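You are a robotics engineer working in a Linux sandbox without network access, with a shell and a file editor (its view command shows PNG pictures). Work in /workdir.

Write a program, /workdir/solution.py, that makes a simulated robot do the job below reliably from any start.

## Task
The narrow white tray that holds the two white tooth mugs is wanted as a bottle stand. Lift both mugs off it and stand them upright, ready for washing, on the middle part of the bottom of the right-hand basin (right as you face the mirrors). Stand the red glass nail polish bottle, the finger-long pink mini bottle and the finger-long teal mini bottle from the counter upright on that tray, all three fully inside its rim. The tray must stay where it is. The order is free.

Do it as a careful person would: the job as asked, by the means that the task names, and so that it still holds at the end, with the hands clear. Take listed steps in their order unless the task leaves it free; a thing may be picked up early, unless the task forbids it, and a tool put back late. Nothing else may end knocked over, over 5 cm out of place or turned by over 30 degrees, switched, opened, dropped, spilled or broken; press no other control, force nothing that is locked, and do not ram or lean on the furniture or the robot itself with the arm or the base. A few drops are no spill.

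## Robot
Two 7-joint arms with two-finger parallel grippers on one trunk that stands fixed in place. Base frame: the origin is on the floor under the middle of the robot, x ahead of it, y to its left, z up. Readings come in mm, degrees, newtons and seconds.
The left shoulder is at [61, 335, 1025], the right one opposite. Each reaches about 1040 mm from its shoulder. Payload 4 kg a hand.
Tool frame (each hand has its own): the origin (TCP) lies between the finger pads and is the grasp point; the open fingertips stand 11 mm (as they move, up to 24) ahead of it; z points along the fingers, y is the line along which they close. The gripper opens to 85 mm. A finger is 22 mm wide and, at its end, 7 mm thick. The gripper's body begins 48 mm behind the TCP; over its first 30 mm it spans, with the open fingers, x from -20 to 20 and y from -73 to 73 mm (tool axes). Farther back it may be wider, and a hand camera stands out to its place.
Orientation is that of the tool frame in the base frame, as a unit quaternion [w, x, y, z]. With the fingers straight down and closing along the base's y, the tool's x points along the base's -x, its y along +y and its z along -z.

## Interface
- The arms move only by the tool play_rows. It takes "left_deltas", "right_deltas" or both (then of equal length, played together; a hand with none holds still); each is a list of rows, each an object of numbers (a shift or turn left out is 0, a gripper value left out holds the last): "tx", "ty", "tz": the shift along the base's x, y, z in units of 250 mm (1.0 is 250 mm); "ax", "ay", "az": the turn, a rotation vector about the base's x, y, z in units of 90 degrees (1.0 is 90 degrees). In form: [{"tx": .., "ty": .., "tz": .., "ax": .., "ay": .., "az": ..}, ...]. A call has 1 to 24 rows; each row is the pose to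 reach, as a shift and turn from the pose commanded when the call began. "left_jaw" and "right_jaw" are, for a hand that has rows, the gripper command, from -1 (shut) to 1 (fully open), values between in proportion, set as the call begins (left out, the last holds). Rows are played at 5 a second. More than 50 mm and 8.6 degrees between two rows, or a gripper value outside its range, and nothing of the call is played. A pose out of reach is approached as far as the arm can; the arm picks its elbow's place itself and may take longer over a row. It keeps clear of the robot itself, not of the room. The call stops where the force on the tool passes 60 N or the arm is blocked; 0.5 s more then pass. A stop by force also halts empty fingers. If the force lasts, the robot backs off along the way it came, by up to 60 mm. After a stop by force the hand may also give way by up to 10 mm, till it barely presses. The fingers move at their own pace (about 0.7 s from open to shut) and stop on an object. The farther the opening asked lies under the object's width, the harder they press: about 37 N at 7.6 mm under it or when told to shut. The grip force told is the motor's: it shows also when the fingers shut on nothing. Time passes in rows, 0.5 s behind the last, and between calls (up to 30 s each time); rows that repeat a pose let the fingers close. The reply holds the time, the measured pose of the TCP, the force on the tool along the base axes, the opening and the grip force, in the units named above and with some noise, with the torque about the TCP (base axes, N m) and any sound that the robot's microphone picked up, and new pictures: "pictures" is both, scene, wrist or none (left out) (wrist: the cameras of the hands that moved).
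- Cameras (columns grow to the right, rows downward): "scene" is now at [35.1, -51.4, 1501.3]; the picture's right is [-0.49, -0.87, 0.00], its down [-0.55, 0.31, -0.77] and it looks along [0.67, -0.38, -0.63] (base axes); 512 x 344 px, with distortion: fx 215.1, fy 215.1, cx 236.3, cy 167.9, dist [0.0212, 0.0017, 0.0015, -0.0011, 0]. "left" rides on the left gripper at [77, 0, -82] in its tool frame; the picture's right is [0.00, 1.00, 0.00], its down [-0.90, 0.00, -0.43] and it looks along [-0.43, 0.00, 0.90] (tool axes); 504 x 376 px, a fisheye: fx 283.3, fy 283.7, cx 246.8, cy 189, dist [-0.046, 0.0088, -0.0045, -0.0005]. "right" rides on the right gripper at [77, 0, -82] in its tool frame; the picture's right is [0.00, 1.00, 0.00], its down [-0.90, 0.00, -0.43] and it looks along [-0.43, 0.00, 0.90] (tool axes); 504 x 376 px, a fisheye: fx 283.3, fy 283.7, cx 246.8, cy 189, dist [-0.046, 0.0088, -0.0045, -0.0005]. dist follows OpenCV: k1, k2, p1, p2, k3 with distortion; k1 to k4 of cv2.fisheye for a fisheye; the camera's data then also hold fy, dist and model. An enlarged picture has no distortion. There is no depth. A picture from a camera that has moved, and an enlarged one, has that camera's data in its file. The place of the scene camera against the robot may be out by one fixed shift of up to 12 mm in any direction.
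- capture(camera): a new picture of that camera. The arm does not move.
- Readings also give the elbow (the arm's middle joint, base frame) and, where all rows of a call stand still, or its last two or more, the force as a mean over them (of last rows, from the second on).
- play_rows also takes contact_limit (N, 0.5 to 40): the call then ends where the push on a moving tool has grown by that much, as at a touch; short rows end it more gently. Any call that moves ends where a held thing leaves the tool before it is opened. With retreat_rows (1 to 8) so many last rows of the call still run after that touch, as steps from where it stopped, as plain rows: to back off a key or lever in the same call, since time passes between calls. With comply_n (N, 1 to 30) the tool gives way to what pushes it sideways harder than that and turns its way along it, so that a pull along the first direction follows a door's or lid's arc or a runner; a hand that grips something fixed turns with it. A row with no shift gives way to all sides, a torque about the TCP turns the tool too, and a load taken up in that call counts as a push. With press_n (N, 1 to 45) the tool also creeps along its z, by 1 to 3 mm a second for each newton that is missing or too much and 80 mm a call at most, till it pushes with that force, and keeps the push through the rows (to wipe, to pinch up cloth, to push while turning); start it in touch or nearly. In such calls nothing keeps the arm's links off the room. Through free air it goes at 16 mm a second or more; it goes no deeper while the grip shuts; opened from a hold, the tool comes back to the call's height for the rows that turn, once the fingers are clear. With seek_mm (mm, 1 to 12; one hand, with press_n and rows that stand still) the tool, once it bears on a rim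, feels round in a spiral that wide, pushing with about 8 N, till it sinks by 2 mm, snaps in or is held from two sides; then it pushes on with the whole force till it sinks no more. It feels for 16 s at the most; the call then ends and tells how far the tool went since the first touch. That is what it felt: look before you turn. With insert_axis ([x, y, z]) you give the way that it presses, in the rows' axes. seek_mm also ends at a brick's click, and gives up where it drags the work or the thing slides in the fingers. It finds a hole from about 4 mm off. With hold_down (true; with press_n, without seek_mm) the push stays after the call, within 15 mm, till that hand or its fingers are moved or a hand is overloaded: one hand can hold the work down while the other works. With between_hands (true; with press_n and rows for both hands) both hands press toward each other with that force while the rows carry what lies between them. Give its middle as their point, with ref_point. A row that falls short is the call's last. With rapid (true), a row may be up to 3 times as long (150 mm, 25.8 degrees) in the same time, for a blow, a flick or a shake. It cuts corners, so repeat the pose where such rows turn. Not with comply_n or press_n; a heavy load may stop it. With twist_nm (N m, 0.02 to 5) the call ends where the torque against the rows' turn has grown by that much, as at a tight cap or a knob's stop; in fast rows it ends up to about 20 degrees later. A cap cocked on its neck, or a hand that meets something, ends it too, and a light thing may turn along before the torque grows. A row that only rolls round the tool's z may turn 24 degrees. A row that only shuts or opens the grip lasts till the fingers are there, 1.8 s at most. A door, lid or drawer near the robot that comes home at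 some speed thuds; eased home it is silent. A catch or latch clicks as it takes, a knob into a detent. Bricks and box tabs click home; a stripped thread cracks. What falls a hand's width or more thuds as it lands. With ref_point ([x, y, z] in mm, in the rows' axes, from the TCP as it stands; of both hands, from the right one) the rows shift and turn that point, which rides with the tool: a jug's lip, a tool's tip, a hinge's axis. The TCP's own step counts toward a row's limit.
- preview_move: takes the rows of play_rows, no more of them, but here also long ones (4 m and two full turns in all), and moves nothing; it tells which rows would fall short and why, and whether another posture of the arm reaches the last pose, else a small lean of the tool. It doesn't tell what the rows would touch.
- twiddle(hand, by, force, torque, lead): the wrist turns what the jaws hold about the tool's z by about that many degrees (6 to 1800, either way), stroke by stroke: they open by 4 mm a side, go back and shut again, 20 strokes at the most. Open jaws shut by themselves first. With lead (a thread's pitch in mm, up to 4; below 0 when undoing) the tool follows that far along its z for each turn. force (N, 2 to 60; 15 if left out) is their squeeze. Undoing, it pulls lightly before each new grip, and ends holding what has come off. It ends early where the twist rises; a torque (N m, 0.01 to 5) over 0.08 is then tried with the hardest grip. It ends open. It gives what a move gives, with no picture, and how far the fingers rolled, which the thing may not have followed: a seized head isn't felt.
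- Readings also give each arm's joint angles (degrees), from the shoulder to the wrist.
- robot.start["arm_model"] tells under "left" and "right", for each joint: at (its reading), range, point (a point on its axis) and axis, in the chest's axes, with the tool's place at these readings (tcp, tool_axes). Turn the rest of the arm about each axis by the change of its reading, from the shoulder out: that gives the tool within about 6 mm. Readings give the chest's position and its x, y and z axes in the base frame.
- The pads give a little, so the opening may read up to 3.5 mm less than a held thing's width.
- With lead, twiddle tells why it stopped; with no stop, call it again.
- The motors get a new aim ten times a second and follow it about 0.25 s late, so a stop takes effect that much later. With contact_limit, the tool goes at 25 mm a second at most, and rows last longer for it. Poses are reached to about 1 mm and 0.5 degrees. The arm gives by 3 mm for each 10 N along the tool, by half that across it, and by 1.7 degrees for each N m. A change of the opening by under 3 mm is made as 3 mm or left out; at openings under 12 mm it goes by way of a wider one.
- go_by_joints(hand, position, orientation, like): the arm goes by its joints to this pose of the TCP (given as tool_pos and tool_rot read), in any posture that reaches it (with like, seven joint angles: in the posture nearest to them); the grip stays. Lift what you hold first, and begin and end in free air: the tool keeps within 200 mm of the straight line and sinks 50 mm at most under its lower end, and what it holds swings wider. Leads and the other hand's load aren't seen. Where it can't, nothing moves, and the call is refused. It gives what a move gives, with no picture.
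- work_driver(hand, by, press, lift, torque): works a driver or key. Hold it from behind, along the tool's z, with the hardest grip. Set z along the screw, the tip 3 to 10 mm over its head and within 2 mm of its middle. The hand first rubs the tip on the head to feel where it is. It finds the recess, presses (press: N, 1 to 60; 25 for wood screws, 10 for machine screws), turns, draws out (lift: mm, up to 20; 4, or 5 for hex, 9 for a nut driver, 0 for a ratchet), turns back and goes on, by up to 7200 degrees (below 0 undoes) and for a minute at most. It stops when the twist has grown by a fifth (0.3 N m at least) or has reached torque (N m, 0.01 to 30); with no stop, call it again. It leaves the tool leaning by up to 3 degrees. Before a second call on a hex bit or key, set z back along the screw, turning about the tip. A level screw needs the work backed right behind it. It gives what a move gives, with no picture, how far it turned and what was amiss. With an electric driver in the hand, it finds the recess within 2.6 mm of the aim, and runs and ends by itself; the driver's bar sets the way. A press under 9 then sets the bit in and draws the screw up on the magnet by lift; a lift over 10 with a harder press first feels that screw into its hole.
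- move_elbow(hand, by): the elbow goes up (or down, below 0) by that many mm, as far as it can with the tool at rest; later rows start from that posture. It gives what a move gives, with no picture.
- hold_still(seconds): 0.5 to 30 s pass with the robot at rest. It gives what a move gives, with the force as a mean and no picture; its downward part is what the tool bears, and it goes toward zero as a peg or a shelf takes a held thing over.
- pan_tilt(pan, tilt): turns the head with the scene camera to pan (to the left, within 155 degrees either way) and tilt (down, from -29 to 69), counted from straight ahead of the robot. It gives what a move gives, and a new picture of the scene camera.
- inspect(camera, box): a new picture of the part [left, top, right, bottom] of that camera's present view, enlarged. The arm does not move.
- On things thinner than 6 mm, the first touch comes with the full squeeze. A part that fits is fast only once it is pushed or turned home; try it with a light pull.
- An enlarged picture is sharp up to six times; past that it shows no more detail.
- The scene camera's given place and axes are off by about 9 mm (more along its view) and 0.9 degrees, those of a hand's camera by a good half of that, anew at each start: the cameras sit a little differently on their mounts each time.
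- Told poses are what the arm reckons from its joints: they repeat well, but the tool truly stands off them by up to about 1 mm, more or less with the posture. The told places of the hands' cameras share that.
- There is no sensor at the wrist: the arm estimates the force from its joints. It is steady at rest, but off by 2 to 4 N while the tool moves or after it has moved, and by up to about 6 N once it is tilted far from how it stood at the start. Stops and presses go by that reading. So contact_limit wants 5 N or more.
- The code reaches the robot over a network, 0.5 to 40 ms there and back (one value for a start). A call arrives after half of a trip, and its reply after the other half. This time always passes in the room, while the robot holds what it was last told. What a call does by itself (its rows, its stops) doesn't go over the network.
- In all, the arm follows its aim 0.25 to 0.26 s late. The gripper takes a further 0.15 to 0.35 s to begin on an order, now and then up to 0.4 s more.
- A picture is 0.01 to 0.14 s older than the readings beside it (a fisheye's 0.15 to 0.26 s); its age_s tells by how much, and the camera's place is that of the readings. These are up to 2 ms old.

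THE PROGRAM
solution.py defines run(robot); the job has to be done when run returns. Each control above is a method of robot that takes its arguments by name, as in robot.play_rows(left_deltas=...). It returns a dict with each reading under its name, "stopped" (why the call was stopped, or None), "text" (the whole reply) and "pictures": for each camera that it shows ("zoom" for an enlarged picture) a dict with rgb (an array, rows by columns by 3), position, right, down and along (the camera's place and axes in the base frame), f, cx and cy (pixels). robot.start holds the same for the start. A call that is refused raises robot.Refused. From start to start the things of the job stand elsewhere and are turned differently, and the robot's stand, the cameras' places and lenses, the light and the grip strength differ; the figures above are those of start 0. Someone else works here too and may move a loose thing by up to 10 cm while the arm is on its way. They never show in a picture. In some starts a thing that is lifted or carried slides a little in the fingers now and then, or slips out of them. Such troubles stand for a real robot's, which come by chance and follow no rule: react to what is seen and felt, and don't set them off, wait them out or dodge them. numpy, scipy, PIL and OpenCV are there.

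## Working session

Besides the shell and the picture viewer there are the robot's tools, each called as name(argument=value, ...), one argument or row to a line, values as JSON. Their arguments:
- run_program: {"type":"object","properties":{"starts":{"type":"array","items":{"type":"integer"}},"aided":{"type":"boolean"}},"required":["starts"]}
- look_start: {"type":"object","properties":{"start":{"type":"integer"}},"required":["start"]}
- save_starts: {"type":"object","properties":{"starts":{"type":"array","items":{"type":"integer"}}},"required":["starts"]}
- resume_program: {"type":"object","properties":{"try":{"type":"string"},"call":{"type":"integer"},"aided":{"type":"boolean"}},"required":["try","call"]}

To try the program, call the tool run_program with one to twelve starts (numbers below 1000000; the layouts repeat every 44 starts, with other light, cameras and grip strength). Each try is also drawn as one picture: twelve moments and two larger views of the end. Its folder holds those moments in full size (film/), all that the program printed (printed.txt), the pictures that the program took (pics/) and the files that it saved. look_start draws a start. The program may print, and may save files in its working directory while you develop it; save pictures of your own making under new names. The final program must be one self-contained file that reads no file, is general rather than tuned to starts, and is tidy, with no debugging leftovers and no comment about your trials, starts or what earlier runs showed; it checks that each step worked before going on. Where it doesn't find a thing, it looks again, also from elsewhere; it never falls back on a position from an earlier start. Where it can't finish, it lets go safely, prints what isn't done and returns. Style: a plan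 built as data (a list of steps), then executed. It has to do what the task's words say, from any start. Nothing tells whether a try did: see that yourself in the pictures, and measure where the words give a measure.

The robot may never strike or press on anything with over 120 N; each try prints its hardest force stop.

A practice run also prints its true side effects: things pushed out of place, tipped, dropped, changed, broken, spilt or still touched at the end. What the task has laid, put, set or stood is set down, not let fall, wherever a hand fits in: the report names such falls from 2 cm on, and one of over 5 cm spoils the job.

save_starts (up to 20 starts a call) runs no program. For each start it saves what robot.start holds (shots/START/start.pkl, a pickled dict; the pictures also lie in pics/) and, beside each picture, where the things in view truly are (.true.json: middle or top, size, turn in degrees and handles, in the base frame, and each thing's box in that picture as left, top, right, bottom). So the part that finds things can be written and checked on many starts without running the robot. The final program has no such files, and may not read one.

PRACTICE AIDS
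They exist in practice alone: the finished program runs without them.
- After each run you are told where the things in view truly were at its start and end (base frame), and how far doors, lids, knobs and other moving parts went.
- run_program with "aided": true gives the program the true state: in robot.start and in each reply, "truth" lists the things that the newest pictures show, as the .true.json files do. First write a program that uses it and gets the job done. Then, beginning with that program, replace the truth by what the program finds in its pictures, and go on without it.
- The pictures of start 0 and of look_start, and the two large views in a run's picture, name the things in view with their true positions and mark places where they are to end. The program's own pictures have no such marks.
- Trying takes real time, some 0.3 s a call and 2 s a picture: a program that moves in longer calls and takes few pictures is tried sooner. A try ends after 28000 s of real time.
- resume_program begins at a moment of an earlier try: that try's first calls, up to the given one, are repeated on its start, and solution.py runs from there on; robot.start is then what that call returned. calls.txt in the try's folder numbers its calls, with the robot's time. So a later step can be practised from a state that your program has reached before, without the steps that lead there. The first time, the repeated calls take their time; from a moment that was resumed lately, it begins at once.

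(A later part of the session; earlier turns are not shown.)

```bash
cd /workdir && ls && wc -l src/*.py && cat src/a_head.py src/b_model.py
```

```text
ba.py
build.sh
c14.npy
c2.npy
cam.py
dbg.py
dev.py
e1.py
e2.py
e3.py
e4.py
fing.py
heldtest.py
holds.py
kin0.py
kin_check.py
lay.py
lay2.py
lay3.py
lay_a.txt
lay_b.txt
lg.py
lib0.py
meas.py
mont.py
pics
raw.py
regress.py
replay.py
rn2.py
rnone.py
runs
shots
showf.py
solution.py
src
src_old1
src_old2
start0
summ.py
swings.py
t.txt
t1.py
t2.py
t3.py
t4.py
t5.py
t6.py
t7.py
t8.py
t9.py
tab.py
truth.py
v
   96 src/a_head.py
   66 src/b_model.py
  201 src/c_view.py
  216 src/d_find.py
  201 src/e_space.py
  187 src/f_joints.py
  229 src/g_visit.py
  127 src/h_plan.py
  233 src/i_hand.py
  134 src/j_watch.py
  314 src/k_job.py
 2004 total
"""Move two tooth mugs from their tray into the basin and stand three small bottles on the tray.

Lengths are in mm and angles in degrees. Once the right-hand basin has been found, all work is done
in its frame: the origin lies on the floor under the middle of its bottom, u points to the wall,
v to the left and z up.
"""
import copy
import functools
import heapq
import itertools
from dataclasses import dataclass, field, replace

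import cv2
import numpy as np
from scipy.ndimage import map_coordinates
from scipy.spatial import cKDTree
from scipy.spatial.transform import Rotation

UP = np.array([0.0, 0.0, 1.0])


# ---------------------------------------------------------------- geometry

def unit(vectors):
    vectors = np.asarray(vectors, float)
    return vectors / np.maximum(np.linalg.norm(vectors, axis=-1, keepdims=True), 1e-9)


def about_z(degrees):
    a = np.radians(np.asarray(degrees, float))
    c, s, o = np.cos(a), np.sin(a), np.zeros_like(a)
    return np.stack([c, -s, o, s, c, o, o, o, o + 1], -1).reshape(a.shape + (3, 3))


def about_y(degrees):
    a = np.radians(np.asarray(degrees, float))
    c, s, o = np.cos(a), np.sin(a), np.zeros_like(a)
    return np.stack([c, o, s, o, o + 1, o, -s, o, c], -1).reshape(a.shape + (3, 3))


def from_vector(degrees):
    return Rotation.from_rotvec(degrees, degrees=True).as_matrix()


def to_vector(matrix):
    return Rotation.from_matrix(matrix).as_rotvec(degrees=True)


def wrap(degrees, period=360.0):
    return (degrees + period / 2) % period - period / 2


def ramp(values, zero, one):
    return np.clip((values - zero) / (one - zero), 0, 1).astype(np.float32)


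def grid(*axes):
    return np.stack(np.meshgrid(*axes, indexing="ij"), -1).reshape(-1, len(axes)).astype(float)


@dataclass
class Pose:
    """A place and an orientation; the columns of turn are the frame's axes."""
    place: np.ndarray
    turn: np.ndarray

    def __matmul__(self, other):
        return Pose(self.place + self.turn @ other.place, self.turn @ other.turn)

    def inverse(self):
        return Pose(-self.turn.T @ self.place, self.turn.T)

    def apply(self, points):
        return np.asarray(points, float) @ self.turn.T + self.place

    def shifted(self, by):
        return Pose(self.place + by, self.turn)

    def toward(self, other, part):
        swing = to_vector(other.turn @ self.turn.T)
        return Pose(self.place + (other.place - self.place) * part, from_vector(swing * part) @ self.turn)

    def gap(self, other):
        """Distance and angle to another pose."""
        return np.linalg.norm(other.place - self.place), np.linalg.norm(to_vector(other.turn @ self.turn.T))


def flat_pose(u, v, yaw=0.0, z=0.0):
    return Pose(np.array([u, v, z], float), about_z(yaw))


def tool_turn(heading, tilt, roll=0.0):
    """Fingers leaning by tilt from straight down toward heading; with no roll the camera is underneath."""
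    return about_z(heading) @ about_y(-tilt) @ np.diag([-1.0, 1.0, -1.0]) @ about_z(roll)


# ---------------------------------------------------------------- the furniture, in the basin's frame

COUNTER_Z, BOTTOM_Z, LEDGE_Z, TRAY_FLOOR_Z, TRAY_RIM_Z = 813.0, 827.0, 925.0, 929.0, 937.0
COUNTER_FRONT_U, WALL_U = -97.0, 288.0
BASIN_FRONT_U, BASIN_BACK_U, BASIN_HALF_V, LEDGE_FRONT_U = -112.0, 278.0, 290.0, 135.0
OTHER_BASIN_V = 690.0
PLUG = np.array([38.0, 0.0, 845.0])
TAP = np.array([195.0, -5.0, LEDGE_Z])
MIRROR_U, MIRROR_RADIUS, MIRROR_ROUND_Z, MIRROR_VS = 175.0, 216.0, 1416.0, (-65.0, 525.0)
TRAY_HALF_LENGTH, TRAY_HALF_WIDTH, TRAY_CORNER, TRAY_WALL = 75.0, 39.0, 30.0, 3.0


# ---------------------------------------------------------------- the things

@dataclass(frozen=True)
class Shape:
    """A thing that is round about its axis; heights count from its foot."""
    height: float
    solids: tuple          # (low, high, radius): cylinders that enclose it
    flanks: tuple          # (low, high, radius there, radius there): straight sides
    rings: tuple           # (height, radius, the way it faces, weight): circular edges
    sections: tuple        # (height, radius): discs within it that hide what lies beyond
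    bands: tuple           # (colour, low, high, radius, weight), the telling colour first
    colour_weight: float
    grip_height: float
    grip_width: float
    play: float            # how much wider than that the fingers stand when they come or go
    bore: float = -np.inf  # the radius of its hollow

    @property
    def radius(self):
        return self.solids[0][2]

    @property
    def lying_height(self):
        return min(self.radius, 28.3) if self.flanks[0][0] < 20 else 14.0


def mini_bottle(colour, label):
    return Shape(92.0, ((0, 74, 15.3), (74, 92, 12.0)), ((3, 63, 15.0, 15.0), (78, 91, 12.0, 11.7)),
                 ((1, 14.6, "down", 1), (17, 15.2, "out", 1), (56, 15.2, "out", 1), (76, 12.0, "out", 0.6),
                  (91.7, 11.3, "up", 1.5)),
                 ((1, 14.5), (64, 14.5), (91, 11.3)),
                 ((colour, 3, 14, 15, 2), (colour, 58, 65, 15, 2), (label, 22, 52, 15, 1), ("pale", 79, 89, 12, 1)),
                 1.0, 55.0, 30.0, 15.0)


MUG = Shape(75.0, ((0, 75, 30.0),), ((12, 73, 26.9, 29.7),),
            ((74.3, 29.7, "up", 1), (74.6, 27.2, "up", 1), (1, 25.8, "down", 0.4), (5, 24.2, "inside", 0.7)),
            ((1, 25.5), (74.5, 29.5)),
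            (("pale", 25, 65, 28, 1),), 0.3, 52.0, 58.0, 18.0, 27.0)
POLISH = Shape(70.0, ((0, 36, 18.0), (36, 70, 7.5)), ((41, 68, 7.3, 6.1),),
               ((69.3, 5.6, "up", 1), (36.5, 7.4, "out", 1)),
               ((69, 5.6),),
               (("red", 5, 26, 14, 2), ("dark", 42, 66, 6.5, 1.5)), 1.0, 65.0, 14.0, 18.0)
SHAPES = {
    "first mug": MUG,
    "second mug": MUG,
    "nail polish": POLISH,
    "pink mini bottle": mini_bottle("pink", "pale"),
    "teal mini bottle": mini_bottle("teal", "dark"),
}
MUGS = [name for name, shape in SHAPES.items() if shape is MUG]
BOTTLES = [name for name in SHAPES if name not in MUGS]
```

```bash
cd /workdir && cat src/c_view.py src/d_find.py
```

```text
# ---------------------------------------------------------------- pictures

class View:
    """A picture with its camera's pose (axes: right, down, along) in some frame."""

    def __init__(self, picture, pose):
        self.picture, self.pose = picture, pose
        self.rgb = np.asarray(picture["rgb"], np.float32)
        self.focal = np.array([picture["f"], picture.get("fy", picture["f"])], np.float32)
        self.centre = np.array([picture["cx"], picture["cy"]], np.float32)
        self.size = np.array(self.rgb.shape[1::-1])
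        self.free = np.full(self.rgb.shape[:2], 1e4, np.float32)      # how far each pixel sees before something known
        self.colours, self.spread_edges = {}, {}

    @staticmethod
    def told_pose(picture):
        left, _, right = np.linalg.svd(np.array([picture[k] for k in ("right", "down", "along")], float).T)
        return Pose(np.array(picture["position"], float), left @ right)

    def lens(self, local):
        """Pixels of points given in the camera's own axes."""
        x, y, z = local[..., 0], local[..., 1], local[..., 2]
        k = [float(c) for c in self.picture.get("dist", ())]
        if self.picture.get("model") == "fisheye":
            radius = np.hypot(x, y) + 1e-6
            angle = np.minimum(np.arctan2(radius, z), 1.3)
            square = angle * angle
            scale = angle * (1 + square * (k[0] + square * (k[1] + square * (k[2] + square * k[3])))) / radius
            a, b = x * scale, y * scale
        else:
            z = np.maximum(z, 1e-2)
            a, b = np.clip(x / z, -4, 4), np.clip(y / z, -4, 4)
            if k:
                square = np.minimum(a * a + b * b, 3.0)
                scale = 1 + square * (k[0] + square * (k[1] + square * k[4]))
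                a, b = (a * scale + 2 * k[2] * a * b + k[3] * (square + 2 * a * a),
                        b * scale + k[2] * (square + 2 * b * b) + 2 * k[3] * a * b)
        return np.stack([a, b], -1) * self.focal + self.centre

    def local(self, points):
        return (np.asarray(points, np.float32) - self.pose.place.astype(np.float32)) @ self.pose.turn.astype(np.float32)

    def project(self, points):
        return self.lens(self.local(points))

    def pixels_per_mm(self, point):
        return self.focal[0] / np.linalg.norm(point - self.pose.place)

    @staticmethod
    def sample(image, pixels, order=cv2.INTER_LINEAR):
        flat = pixels.reshape(-1, 2).astype(np.float32)
        count = len(flat)
        flat = np.concatenate([flat, np.zeros((-count % 1024, 2), np.float32)]).reshape(-1, 1024, 2)
        values = cv2.remap(image, flat, None, order)
        return values.reshape((-1,) + image.shape[2:])[:count].reshape(pixels.shape[:-1] + image.shape[2:])

    def hide(self, points, depth=None):
        """Note that the hull of these points covers what lies behind it."""
        local = self.local(points)
        local = local[local[:, 2] > 10]
        if len(local):
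            cover = np.full_like(self.free, 1e4)
            hull = cv2.convexHull(np.round(self.lens(local)).astype(np.int32))
            cv2.fillConvexPoly(cover, hull, float(local[:, 2].mean() if depth is None else depth))
            self.free = np.minimum(self.free, cv2.erode(cover, np.ones((3, 3))))

    def sees(self, pixels, local):
        return ramp(self.sample(self.free, pixels, order=cv2.INTER_NEAREST) - local[..., 2], -2, 2)

    def thin_edges(self):
        """The picture's edges as double-angle direction vectors; a clear edge has length 1."""
        smooth = cv2.GaussianBlur(np.sqrt(self.rgb + 4), (0, 0), 1.0)
        gx, gy = (cv2.Sobel(smooth, cv2.CV_32F, *order, scale=1 / 8) for order in ((1, 0), (0, 1)))
        xx, yy, xy = (gx * gx).mean(2), (gy * gy).mean(2), (gx * gy).mean(2)
        direction = np.dstack([xx - yy, 2 * xy])
        strength = np.sqrt(np.linalg.norm(direction, axis=2))
        angle = np.arctan2(direction[..., 1], direction[..., 0]) / 2
        step = np.dstack([np.cos(angle), np.sin(angle)])
        here = grid(np.arange(self.size[1]), np.arange(self.size[0]))[:, ::-1].reshape(step.shape)
        ridge = (strength >= self.sample(strength, here + step)) & (strength > self.sample(strength, here - step))
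        noise = 3 * np.percentile(strength, 30) + 0.004
        weight = ridge * strength ** 2 / (strength ** 2 + noise ** 2)
        return (unit(direction) * weight[..., None]).astype(np.float32)

    def edges(self, blur):
        """The same, spread over so many pixels."""
        blur = round(max(float(blur), 0.8), 1)
        if blur not in self.spread_edges:
            self.spread_edges[blur] = cv2.GaussianBlur(self.thin_edges, (0, 0), blur) * (2.3 * blur)
        return self.spread_edges[blur]

    def match(self, points, tangents, shown, blur, local=False, foreshorten=False):
        """How well each outline (one per row of points) lies on the picture's edges, from 0 to about 1."""
        if not local:
            points, tangents = self.local(points), np.float32(tangents) @ np.float32(self.pose.turn)
        pixels = self.lens(points)
        along = self.lens(points + tangents) - pixels
        dx, dy = along[..., 0], along[..., 1]
        square = dx * dx + dy * dy + 1e-9
        found = self.sample(self.edges(blur), pixels)
        agree = (found[..., 0] * (dy * dy - dx * dx) - found[..., 1] * 2 * dx * dy) / square
        if foreshorten:
            shown = shown * np.minimum(1.3 * np.sqrt(square) * points[..., 2] / self.focal[0], 1)
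        shown = np.broadcast_to(shown, agree.shape)
        seen = shown * self.sees(pixels, points)
        return (np.clip(agree, -0.3, 1.25) * seen).sum(-1) / (0.75 * seen.sum(-1) + 0.2 * shown.sum(-1) + 0.03 * agree.shape[-1])


def in_chunks(score, guesses, *args):
    return np.concatenate([score(guesses[i:i + 1500], *args) for i in range(0, len(guesses), 1500)])


def peaks(guesses, scores, apart, count):
    """The best guesses that lie at least apart (a value per column) from each other."""
    scores, best = scores.copy(), []
    while len(best) < count and np.isfinite(scores.max()):
        best.append(guesses[scores.argmax()])
        scores[(np.abs(guesses - best[-1]) < apart).all(1)] = -np.inf
    return best


def polish_guess(score, guess, spread, blurs, samples=160):
    """Climb to the nearest peak of score(guesses, blur) while the edges get sharper."""
    random = np.random.default_rng(0)
    guess, cover = np.array(guess, float), np.diag(np.square(np.asarray(spread, float)))
    for blur in np.repeat(blurs, 3):
        tries = random.multivariate_normal(guess, cover, samples, method="eigh")
        tries[0] = guess
        elite = tries[np.argsort(-score(tries, blur))[:samples // 10]]
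        cover = 0.2 * cover + (elite - guess).T @ (elite - guess) / len(elite)
        guess = elite.mean(0)
    return guess, float(score(guess[None], blurs[-1])[0])


# ---------------------------------------------------------------- outlines

def line(start, end, count):
    points = np.linspace(start, end, count)
    return points, np.tile(unit(points[-1] - points[0]), (count, 1))


def rounded_box(half_u, half_v, radius, z, step):
    """Points and tangents round a level rectangle with round corners."""
    pieces = []
    for quarter in range(4):
        a, b = (half_u, half_v) if quarter % 2 == 0 else (half_v, half_u)
        angles = np.radians(np.arange(0.5, count := max(2, round(1.57 * radius / step))) * 90 / count)
        ring = np.stack([np.cos(angles), np.sin(angles), 0 * angles], 1)
        arc = (ring * radius + [a - radius, b - radius, z], np.cross(UP, ring))
        side = line([a, radius - b, z], [a, b - radius, z], max(2, round(2 * (b - radius) / step)))
        pieces += [(p @ about_z(90 * quarter).T, t @ about_z(90 * quarter).T) for p, t in (side, arc)]
    return joined(pieces)


def joined(pieces):
    return tuple(np.concatenate(part) for part in zip(*pieces))


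def laid_out(points, guesses, shift=True):
    """Model points under each guess of (u, v, yaw)."""
    turned = points @ np.swapaxes(about_z(guesses[:, 2]), 1, 2)
    return turned + guesses[:, None, :3] * [1, 1, 0] if shift else turned


def finger_outline(width):
    """The edges of both open pads that the hand's own camera sees against the background."""
    pieces = []
    for side in (-1, 1):
        inner, outer = side * width / 2, side * (width / 2 + 6.6)
        pieces += [line([-11, inner, -24], [-11, inner, 6], 16),
                   line([-7, inner, 11.4], [7, inner, 11.4], 12),
                   line([10.25, inner + side, 9.7], [10.25, outer - side, 9.7], 10),
                   line([11, outer, 0], [11, outer, 7], 6)]
    return joined(pieces)


def camera_error(view, width):
    """How a hand camera truly sits, against its told pose, from where its fingers show (view: tool frame)."""
    points, tangents = finger_outline(width)
    points, tangents = view.local(points), tangents @ view.pose.turn
    behind = points + np.cross(tangents, unit(points)) * 1.5
    ahead = 2 * points - behind
    usual = np.array([4.0, 4.0, 8.0, 1.0])
    grey = cv2.GaussianBlur(view.rgb.mean(2), (0, 0), 1.0)

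    def score(errors, blur):
        turns = about_z(errors[:, 3])
        moved = [(p - errors[:, None, :3]) @ turns for p in (points, behind, ahead)]
        one, other = (view.sample(grey, view.lens(p)) for p in moved[1:])
        contrast = np.minimum(np.abs(one - other) / (one + other + 1), 0.4).mean(1)
        return (view.match(moved[0], tangents @ turns, 1.0, blur, local=True) + contrast
                - 0.002 * np.square(errors / usual).sum(1))

    steps = np.arange(-12, 12.1, 1.0)
    guesses = grid(steps, steps, np.arange(-21, 21.1, 1.5), [0])
    guess = guesses[in_chunks(score, guesses, 2.0).argmax()]
    error, quality = polish_guess(score, guess, [1, 1, 1.5, 0.6], (2.0, 1.4, 1.0, 1.0), 300)
    return Pose(error[:3], about_z(error[3])), quality


# ---------------------------------------------------------------- finding the basin

def circle(centre, radius, count, first=(1, 0, 0), second=(0, 1, 0), span=(0, 360)):
    angles = np.radians(np.linspace(*span, count, endpoint=False) + (span[1] - span[0]) / count / 2)[:, None]
    return (centre + radius * (np.cos(angles) * first + np.sin(angles) * second),
            np.cos(angles) * second - np.sin(angles) * first)


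def basin_outline(step, v=0.0):
    points, tangents = rounded_box((BASIN_BACK_U - BASIN_FRONT_U) / 2, BASIN_HALF_V, 40.0, LEDGE_Z - 3, step)
    points = points + [(BASIN_BACK_U + BASIN_FRONT_U) / 2, v, 0]
    return joined([(points, tangents), circle(PLUG + [0, v, 0], 31.0, round(400 / step))])


def vanity_outline(step):
    pieces = [basin_outline(step), basin_outline(2 * step, OTHER_BASIN_V)]
    for v, coarse in zip(MIRROR_VS, (1, 2)):
        pieces.append(circle(np.array([MIRROR_U, v, MIRROR_ROUND_Z]), MIRROR_RADIUS - 3,
                             round(1000 / step / coarse), (0, 1, 0), (0, 0, 1), (170, 370)))
    pieces.append(line([COUNTER_FRONT_U, -800, COUNTER_Z - 50], [COUNTER_FRONT_U, 800, COUNTER_Z - 50], round(800 / step)))
    return joined(pieces)


def find_vanity(view):
    """The right-hand basin's frame in a wide picture (view: base frame), and how well it fits."""
    grey = cv2.GaussianBlur(view.rgb.mean(2), (0, 0), 1.5)
    dark = ramp(grey / np.median(grey), 0.7, 0.5)
    towel = np.c_[np.full(9, 200.0), grid([225, 260, 295], [1100, 1170, 1240])]

    def scorer(step):
        points, tangents = vanity_outline(step)

        def score(guesses, blur):
            placed, along = laid_out(points, guesses), laid_out(tangents, guesses, shift=False)
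            cue = 0.12 * view.sample(dark, view.project(laid_out(towel, guesses))).mean(1)
            if guesses.shape[1] == 3:
                return view.match(placed, along, 1.0, blur) + cue
            placed = placed + guesses[:, None, 3:4] * UP
            turns = view.pose.turn @ from_vector(np.c_[guesses[:, 4:], np.zeros(len(guesses))])
            return (view.match((placed - view.pose.place) @ turns, along @ turns, 1.0, blur, local=True) + cue
                    - 0.003 * np.square(guesses[:, 3:] / [12, 0.6, 0.6]).sum(1))
        return score

    guesses = grid(np.arange(0, 1000, 18), np.arange(-900, 901, 18), np.arange(-44, 45, 4))
    distance = np.hypot(guesses[:, 0], guesses[:, 1])
    guesses = guesses[(distance > 480) & (distance < 950)]
    guesses[:, 2] += np.degrees(np.arctan2(guesses[:, 1], guesses[:, 0]))
    fine = scorer(20)
    fits = [polish_guess(fine, np.r_[guess, 0, 0, 0], [10, 10, 2, 8, 0.4, 0.4], (3.0, 2.0, 1.4, 1.0))
            for guess in peaks(guesses, in_chunks(scorer(50), guesses, 3.5), [50, 50, 10], 8)]
    guess, quality = max(fits, key=lambda fit: fit[1])
    return flat_pose(*guess[:3]), quality


def refit_basin(view):
    """A correction of the basin's frame from a close picture (view: the frame believed so far)."""
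    points, tangents = basin_outline(10)

    def score(guesses, blur):
        return view.match(laid_out(points, guesses), laid_out(tangents, guesses, shift=False), 1.0, blur)

    steps = np.arange(-65, 66, 5)
    guesses = grid(steps, steps, np.arange(-6, 6.1, 1.2))
    guess, quality = polish_guess(score, guesses[in_chunks(score, guesses, 3.0).argmax()], [3, 3, 0.7], (3.0, 2.0, 1.5))
    return flat_pose(*guess), quality


# ---------------------------------------------------------------- finding the things

def colour_maps(view):
    """For each colour name, how much each pixel looks like it, with the white furniture as the reference."""
    if not view.colours:
        rgb = cv2.GaussianBlur(view.rgb, (0, 0), 1.0)
        some = rgb[::3, ::3].reshape(-1, 3)
        light = some.mean(1)
        white = np.median(some[(light >= np.percentile(light, 65)) & (light <= np.percentile(light, 95))], 0)
        logs = np.log((rgb + 8) / (white + 8))
        red, blue, level = logs[..., 0] - logs[..., 1], logs[..., 2] - logs[..., 1], logs.mean(2)
        grey = ramp(np.hypot(red, blue), 0.24, 0.14)
        view.colours = {
            "teal": ramp(red, -0.14, -0.28) * ramp(np.abs(blue - 0.04) + 0.25 * red, 0.1, 0.02),
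            "pink": ramp(red, 0.1, 0.2) * ramp(blue - 0.1 * red, -0.01, 0.03) * ramp(level + 0.5 * red, -0.8, -0.55)
                    * ramp(red, 0.95, 0.75),
            "red": ramp(red, 0.22, 0.38) * ramp(level, -0.35, -0.55) * ramp(blue - 0.15 * red, 0.08, 0.02),
            "dark": ramp(level, -0.6, -0.9),
            "pale": ramp(level, -0.85, -0.55) * grey,
        }
    return view.colours


class Facing:
    """A round thing at many guesses, each with axes toward the eye, to the side and along the thing."""

    def __init__(self, view, shape, feet, axes):
        self.view, self.shape, self.feet = view, shape, np.float32(feet)[:, None]
        to_eye = view.pose.place - feet
        self.eye_height = np.float32((to_eye * axes).sum(1, keepdims=True))
        front = to_eye - axes * self.eye_height + 1e-4
        self.distance = np.float32(np.linalg.norm(front, axis=1, keepdims=True))
        self.axes = np.float32(np.stack([unit(front), np.cross(axes, unit(front)), axes], 1))

    def stack(self, *parts):
        return np.stack(np.broadcast_arrays(*parts, self.distance)[:3], -1).astype(np.float32)

    def off_axis(self, points, height):
        """How far from the axis the eye's ray to each point passes this height; endless if it ends before."""
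        part = (self.eye_height - height) / (self.eye_height - points[..., 2] + 1e-4)
        off = np.hypot(self.distance + part * (points[..., 0] - self.distance), part * points[..., 1])
        return np.where((part > 0) & (part < 1) & (np.abs(points[..., 2] - height) > 3), off, np.inf)

    def uncovered(self, points):
        return np.all([self.off_axis(points, height) > radius for height, radius in self.shape.sections], 0)

    def outline(self):
        """Points and tangents of its edges, and how much each of them counts."""
        points, tangents, shown = [], [], []
        for low, high, low_radius, high_radius in self.shape.flanks:
            count = round((high - low) / 3.5)
            heights, radii = np.linspace(low, high, count), np.linspace(low_radius, high_radius, count)
            flare = (high_radius - low_radius) / (high - low)
            front = np.clip((low_radius + flare * (self.eye_height - low)) / self.distance, -0.95, 0.95)
            for side in (np.sqrt(1 - front ** 2), -np.sqrt(1 - front ** 2)):
                points.append(self.stack(radii * front, radii * side, heights))
                tangents.append(self.stack(flare * front, flare * side, np.ones(count)))
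                shown.append(self.uncovered(points[-1]))
        for height, radius, facing, weight in self.shape.rings:
            angles = np.linspace(-np.pi, np.pi, max(12, round(1.3 * radius)), endpoint=False)
            points.append(self.stack(radius * np.cos(angles), radius * np.sin(angles), height))
            tangents.append(self.stack(-np.sin(angles), np.cos(angles), 0))
            if facing == "inside":
                shown.append(weight * (self.off_axis(points[-1], self.shape.height) < self.shape.bore - 1))
            else:
                whole = {"up": self.eye_height > height, "down": self.eye_height < height, "out": False}[facing]
                near_half = np.cos(angles) > radius / self.distance + 0.1
                shown.append(weight * ((near_half | whole) & self.uncovered(points[-1])))
        return self.feet + np.concatenate(points, 1) @ self.axes, np.concatenate(tangents, 1) @ self.axes, np.concatenate(shown, 1)

    def edge_match(self, blur):
        return self.view.match(*self.outline(), blur, foreshorten=True)

    def colour_match(self, trust):
        """How well its colour bands show, with none of the telling colour beside them.

        Bands that can't be seen along its axis count as much as trust.
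        """
        view, maps, telling = self.view, colour_maps(self.view), self.shape.bands[0][0]
        sums = np.zeros((2, 2, len(self.feet))) + np.array([0.2 * trust, 0.2])[:, None]
        for colour, low, high, radius, weight in self.shape.bands:
            heights, across = grid(np.linspace(low, high, 3), [-0.6, 0, 0.6]).T
            points = self.stack(radius * np.sqrt(1 - across ** 2), radius * across, heights)
            local = view.local(self.feet + points @ self.axes)
            pixels = view.lens(local)
            exposed = self.uncovered(points) * ramp((self.distance - radius) / (np.abs(self.eye_height) + 1), 0.08, 0.3)
            seen = view.sees(pixels, local) * exposed
            value = view.sample(maps[colour], pixels)
            if colour == telling != "pale":
                beside = self.stack(0, (radius + 8) * np.sign(across + 0.1), heights)
                value = value - 0.8 * view.sample(maps[colour], view.project(self.feet + beside @ self.axes))
            sums[:1 + (colour == telling)] += weight * np.mean([value * seen, 0.7 * seen + 0.3 * exposed], 2)
        of_all, of_telling = sums[:, 0] / sums[:, 1]
        return np.minimum(of_all, 2 * of_telling)


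def fit_thing(view, shape, placing, guesses, spread, trust):
    """The best pose of a thing, its edge match and its colour match; placing maps guesses to feet and axes."""
    def score(some, blur):
        facing = Facing(view, shape, *placing(some))
        return facing.edge_match(blur) + (1 - trust) * shape.colour_weight * facing.colour_match(trust)

    spread = np.asarray(spread, float)
    colours = in_chunks(lambda some: Facing(view, shape, *placing(some)).colour_match(trust), guesses)
    guesses = guesses[colours >= min(0.3, np.sort(colours)[-min(500, len(colours))])]
    scale = view.pixels_per_mm(placing(guesses)[0].mean(0))
    wide = float(np.clip(0.7 * spread[0] * scale, 1.5, 5.0))
    starts = peaks(guesses, in_chunks(score, guesses, wide), 4 * spread, 1 + len(spread))
    fits = [polish_guess(score, start, spread, (wide, (wide + 1.2) / 2, 1.2), 100) for start in starts]
    feet, axes = placing(max(fits, key=lambda fit: fit[1])[0][None])
    facing = Facing(view, shape, feet, axes)
    return axis_pose(feet[0], axes[0]), float(facing.edge_match(1.2)[0]), float(facing.colour_match(trust)[0])


def axis_pose(foot, axis):
    """The frame of a round thing: z along its axis and, unless it stands upright, y level."""
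    level = np.cross(UP, axis)
    level = unit(level) if np.linalg.norm(level) > 0.02 else unit(np.cross(axis, [1.0, 0, 0]))
    return Pose(np.array(foot, float), np.stack([np.cross(level, axis), level, axis], 1))


def hide_thing(view, shape, pose, depth=None):
    for low, high, radius in shape.solids:
        view.hide(pose.apply(np.concatenate([circle(UP * height, radius + 1, 24)[0] for height in (low, high)])), depth)


def tray_outline():
    length, width, corner = TRAY_HALF_LENGTH, TRAY_HALF_WIDTH, TRAY_CORNER
    rings = [rounded_box(length - inset, width - inset, corner - inset, z, 6.0)
             for inset, z in ((0.3, TRAY_RIM_Z - 0.5), (TRAY_WALL, TRAY_RIM_Z - 0.3), (2.5, LEDGE_Z))]
    return (*joined(rings), np.concatenate([np.full(len(ring[0]), i == 2) for i, ring in enumerate(rings)]))


def fit_tray(view, guesses):
    """The tray's pose (x along its length) among guesses of (u, v, yaw), and how well it fits."""
    points, tangents, underside = tray_outline()

    def score(some, blur):
        placed, along = laid_out(points, some), laid_out(tangents, some, shift=False)
        facing = (np.cross(along, UP) * (view.pose.place - placed)).sum(2) > 0
        return view.match(placed, along, facing | ~underside, blur)

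    wide = float(np.clip(2.2 * view.pixels_per_mm(np.r_[guesses[:, :2].mean(0), TRAY_RIM_Z]), 1.5, 5.0))
    fits = [polish_guess(score, start, [3, 3, 4], (wide, (wide + 1.2) / 2, 1.2), 120)
            for start in peaks(guesses, in_chunks(score, guesses, wide), [10, 10, 15], 5)]
    guess, quality = max(fits, key=lambda fit: fit[1])
    return flat_pose(*guess, z=TRAY_FLOOR_Z), quality
```

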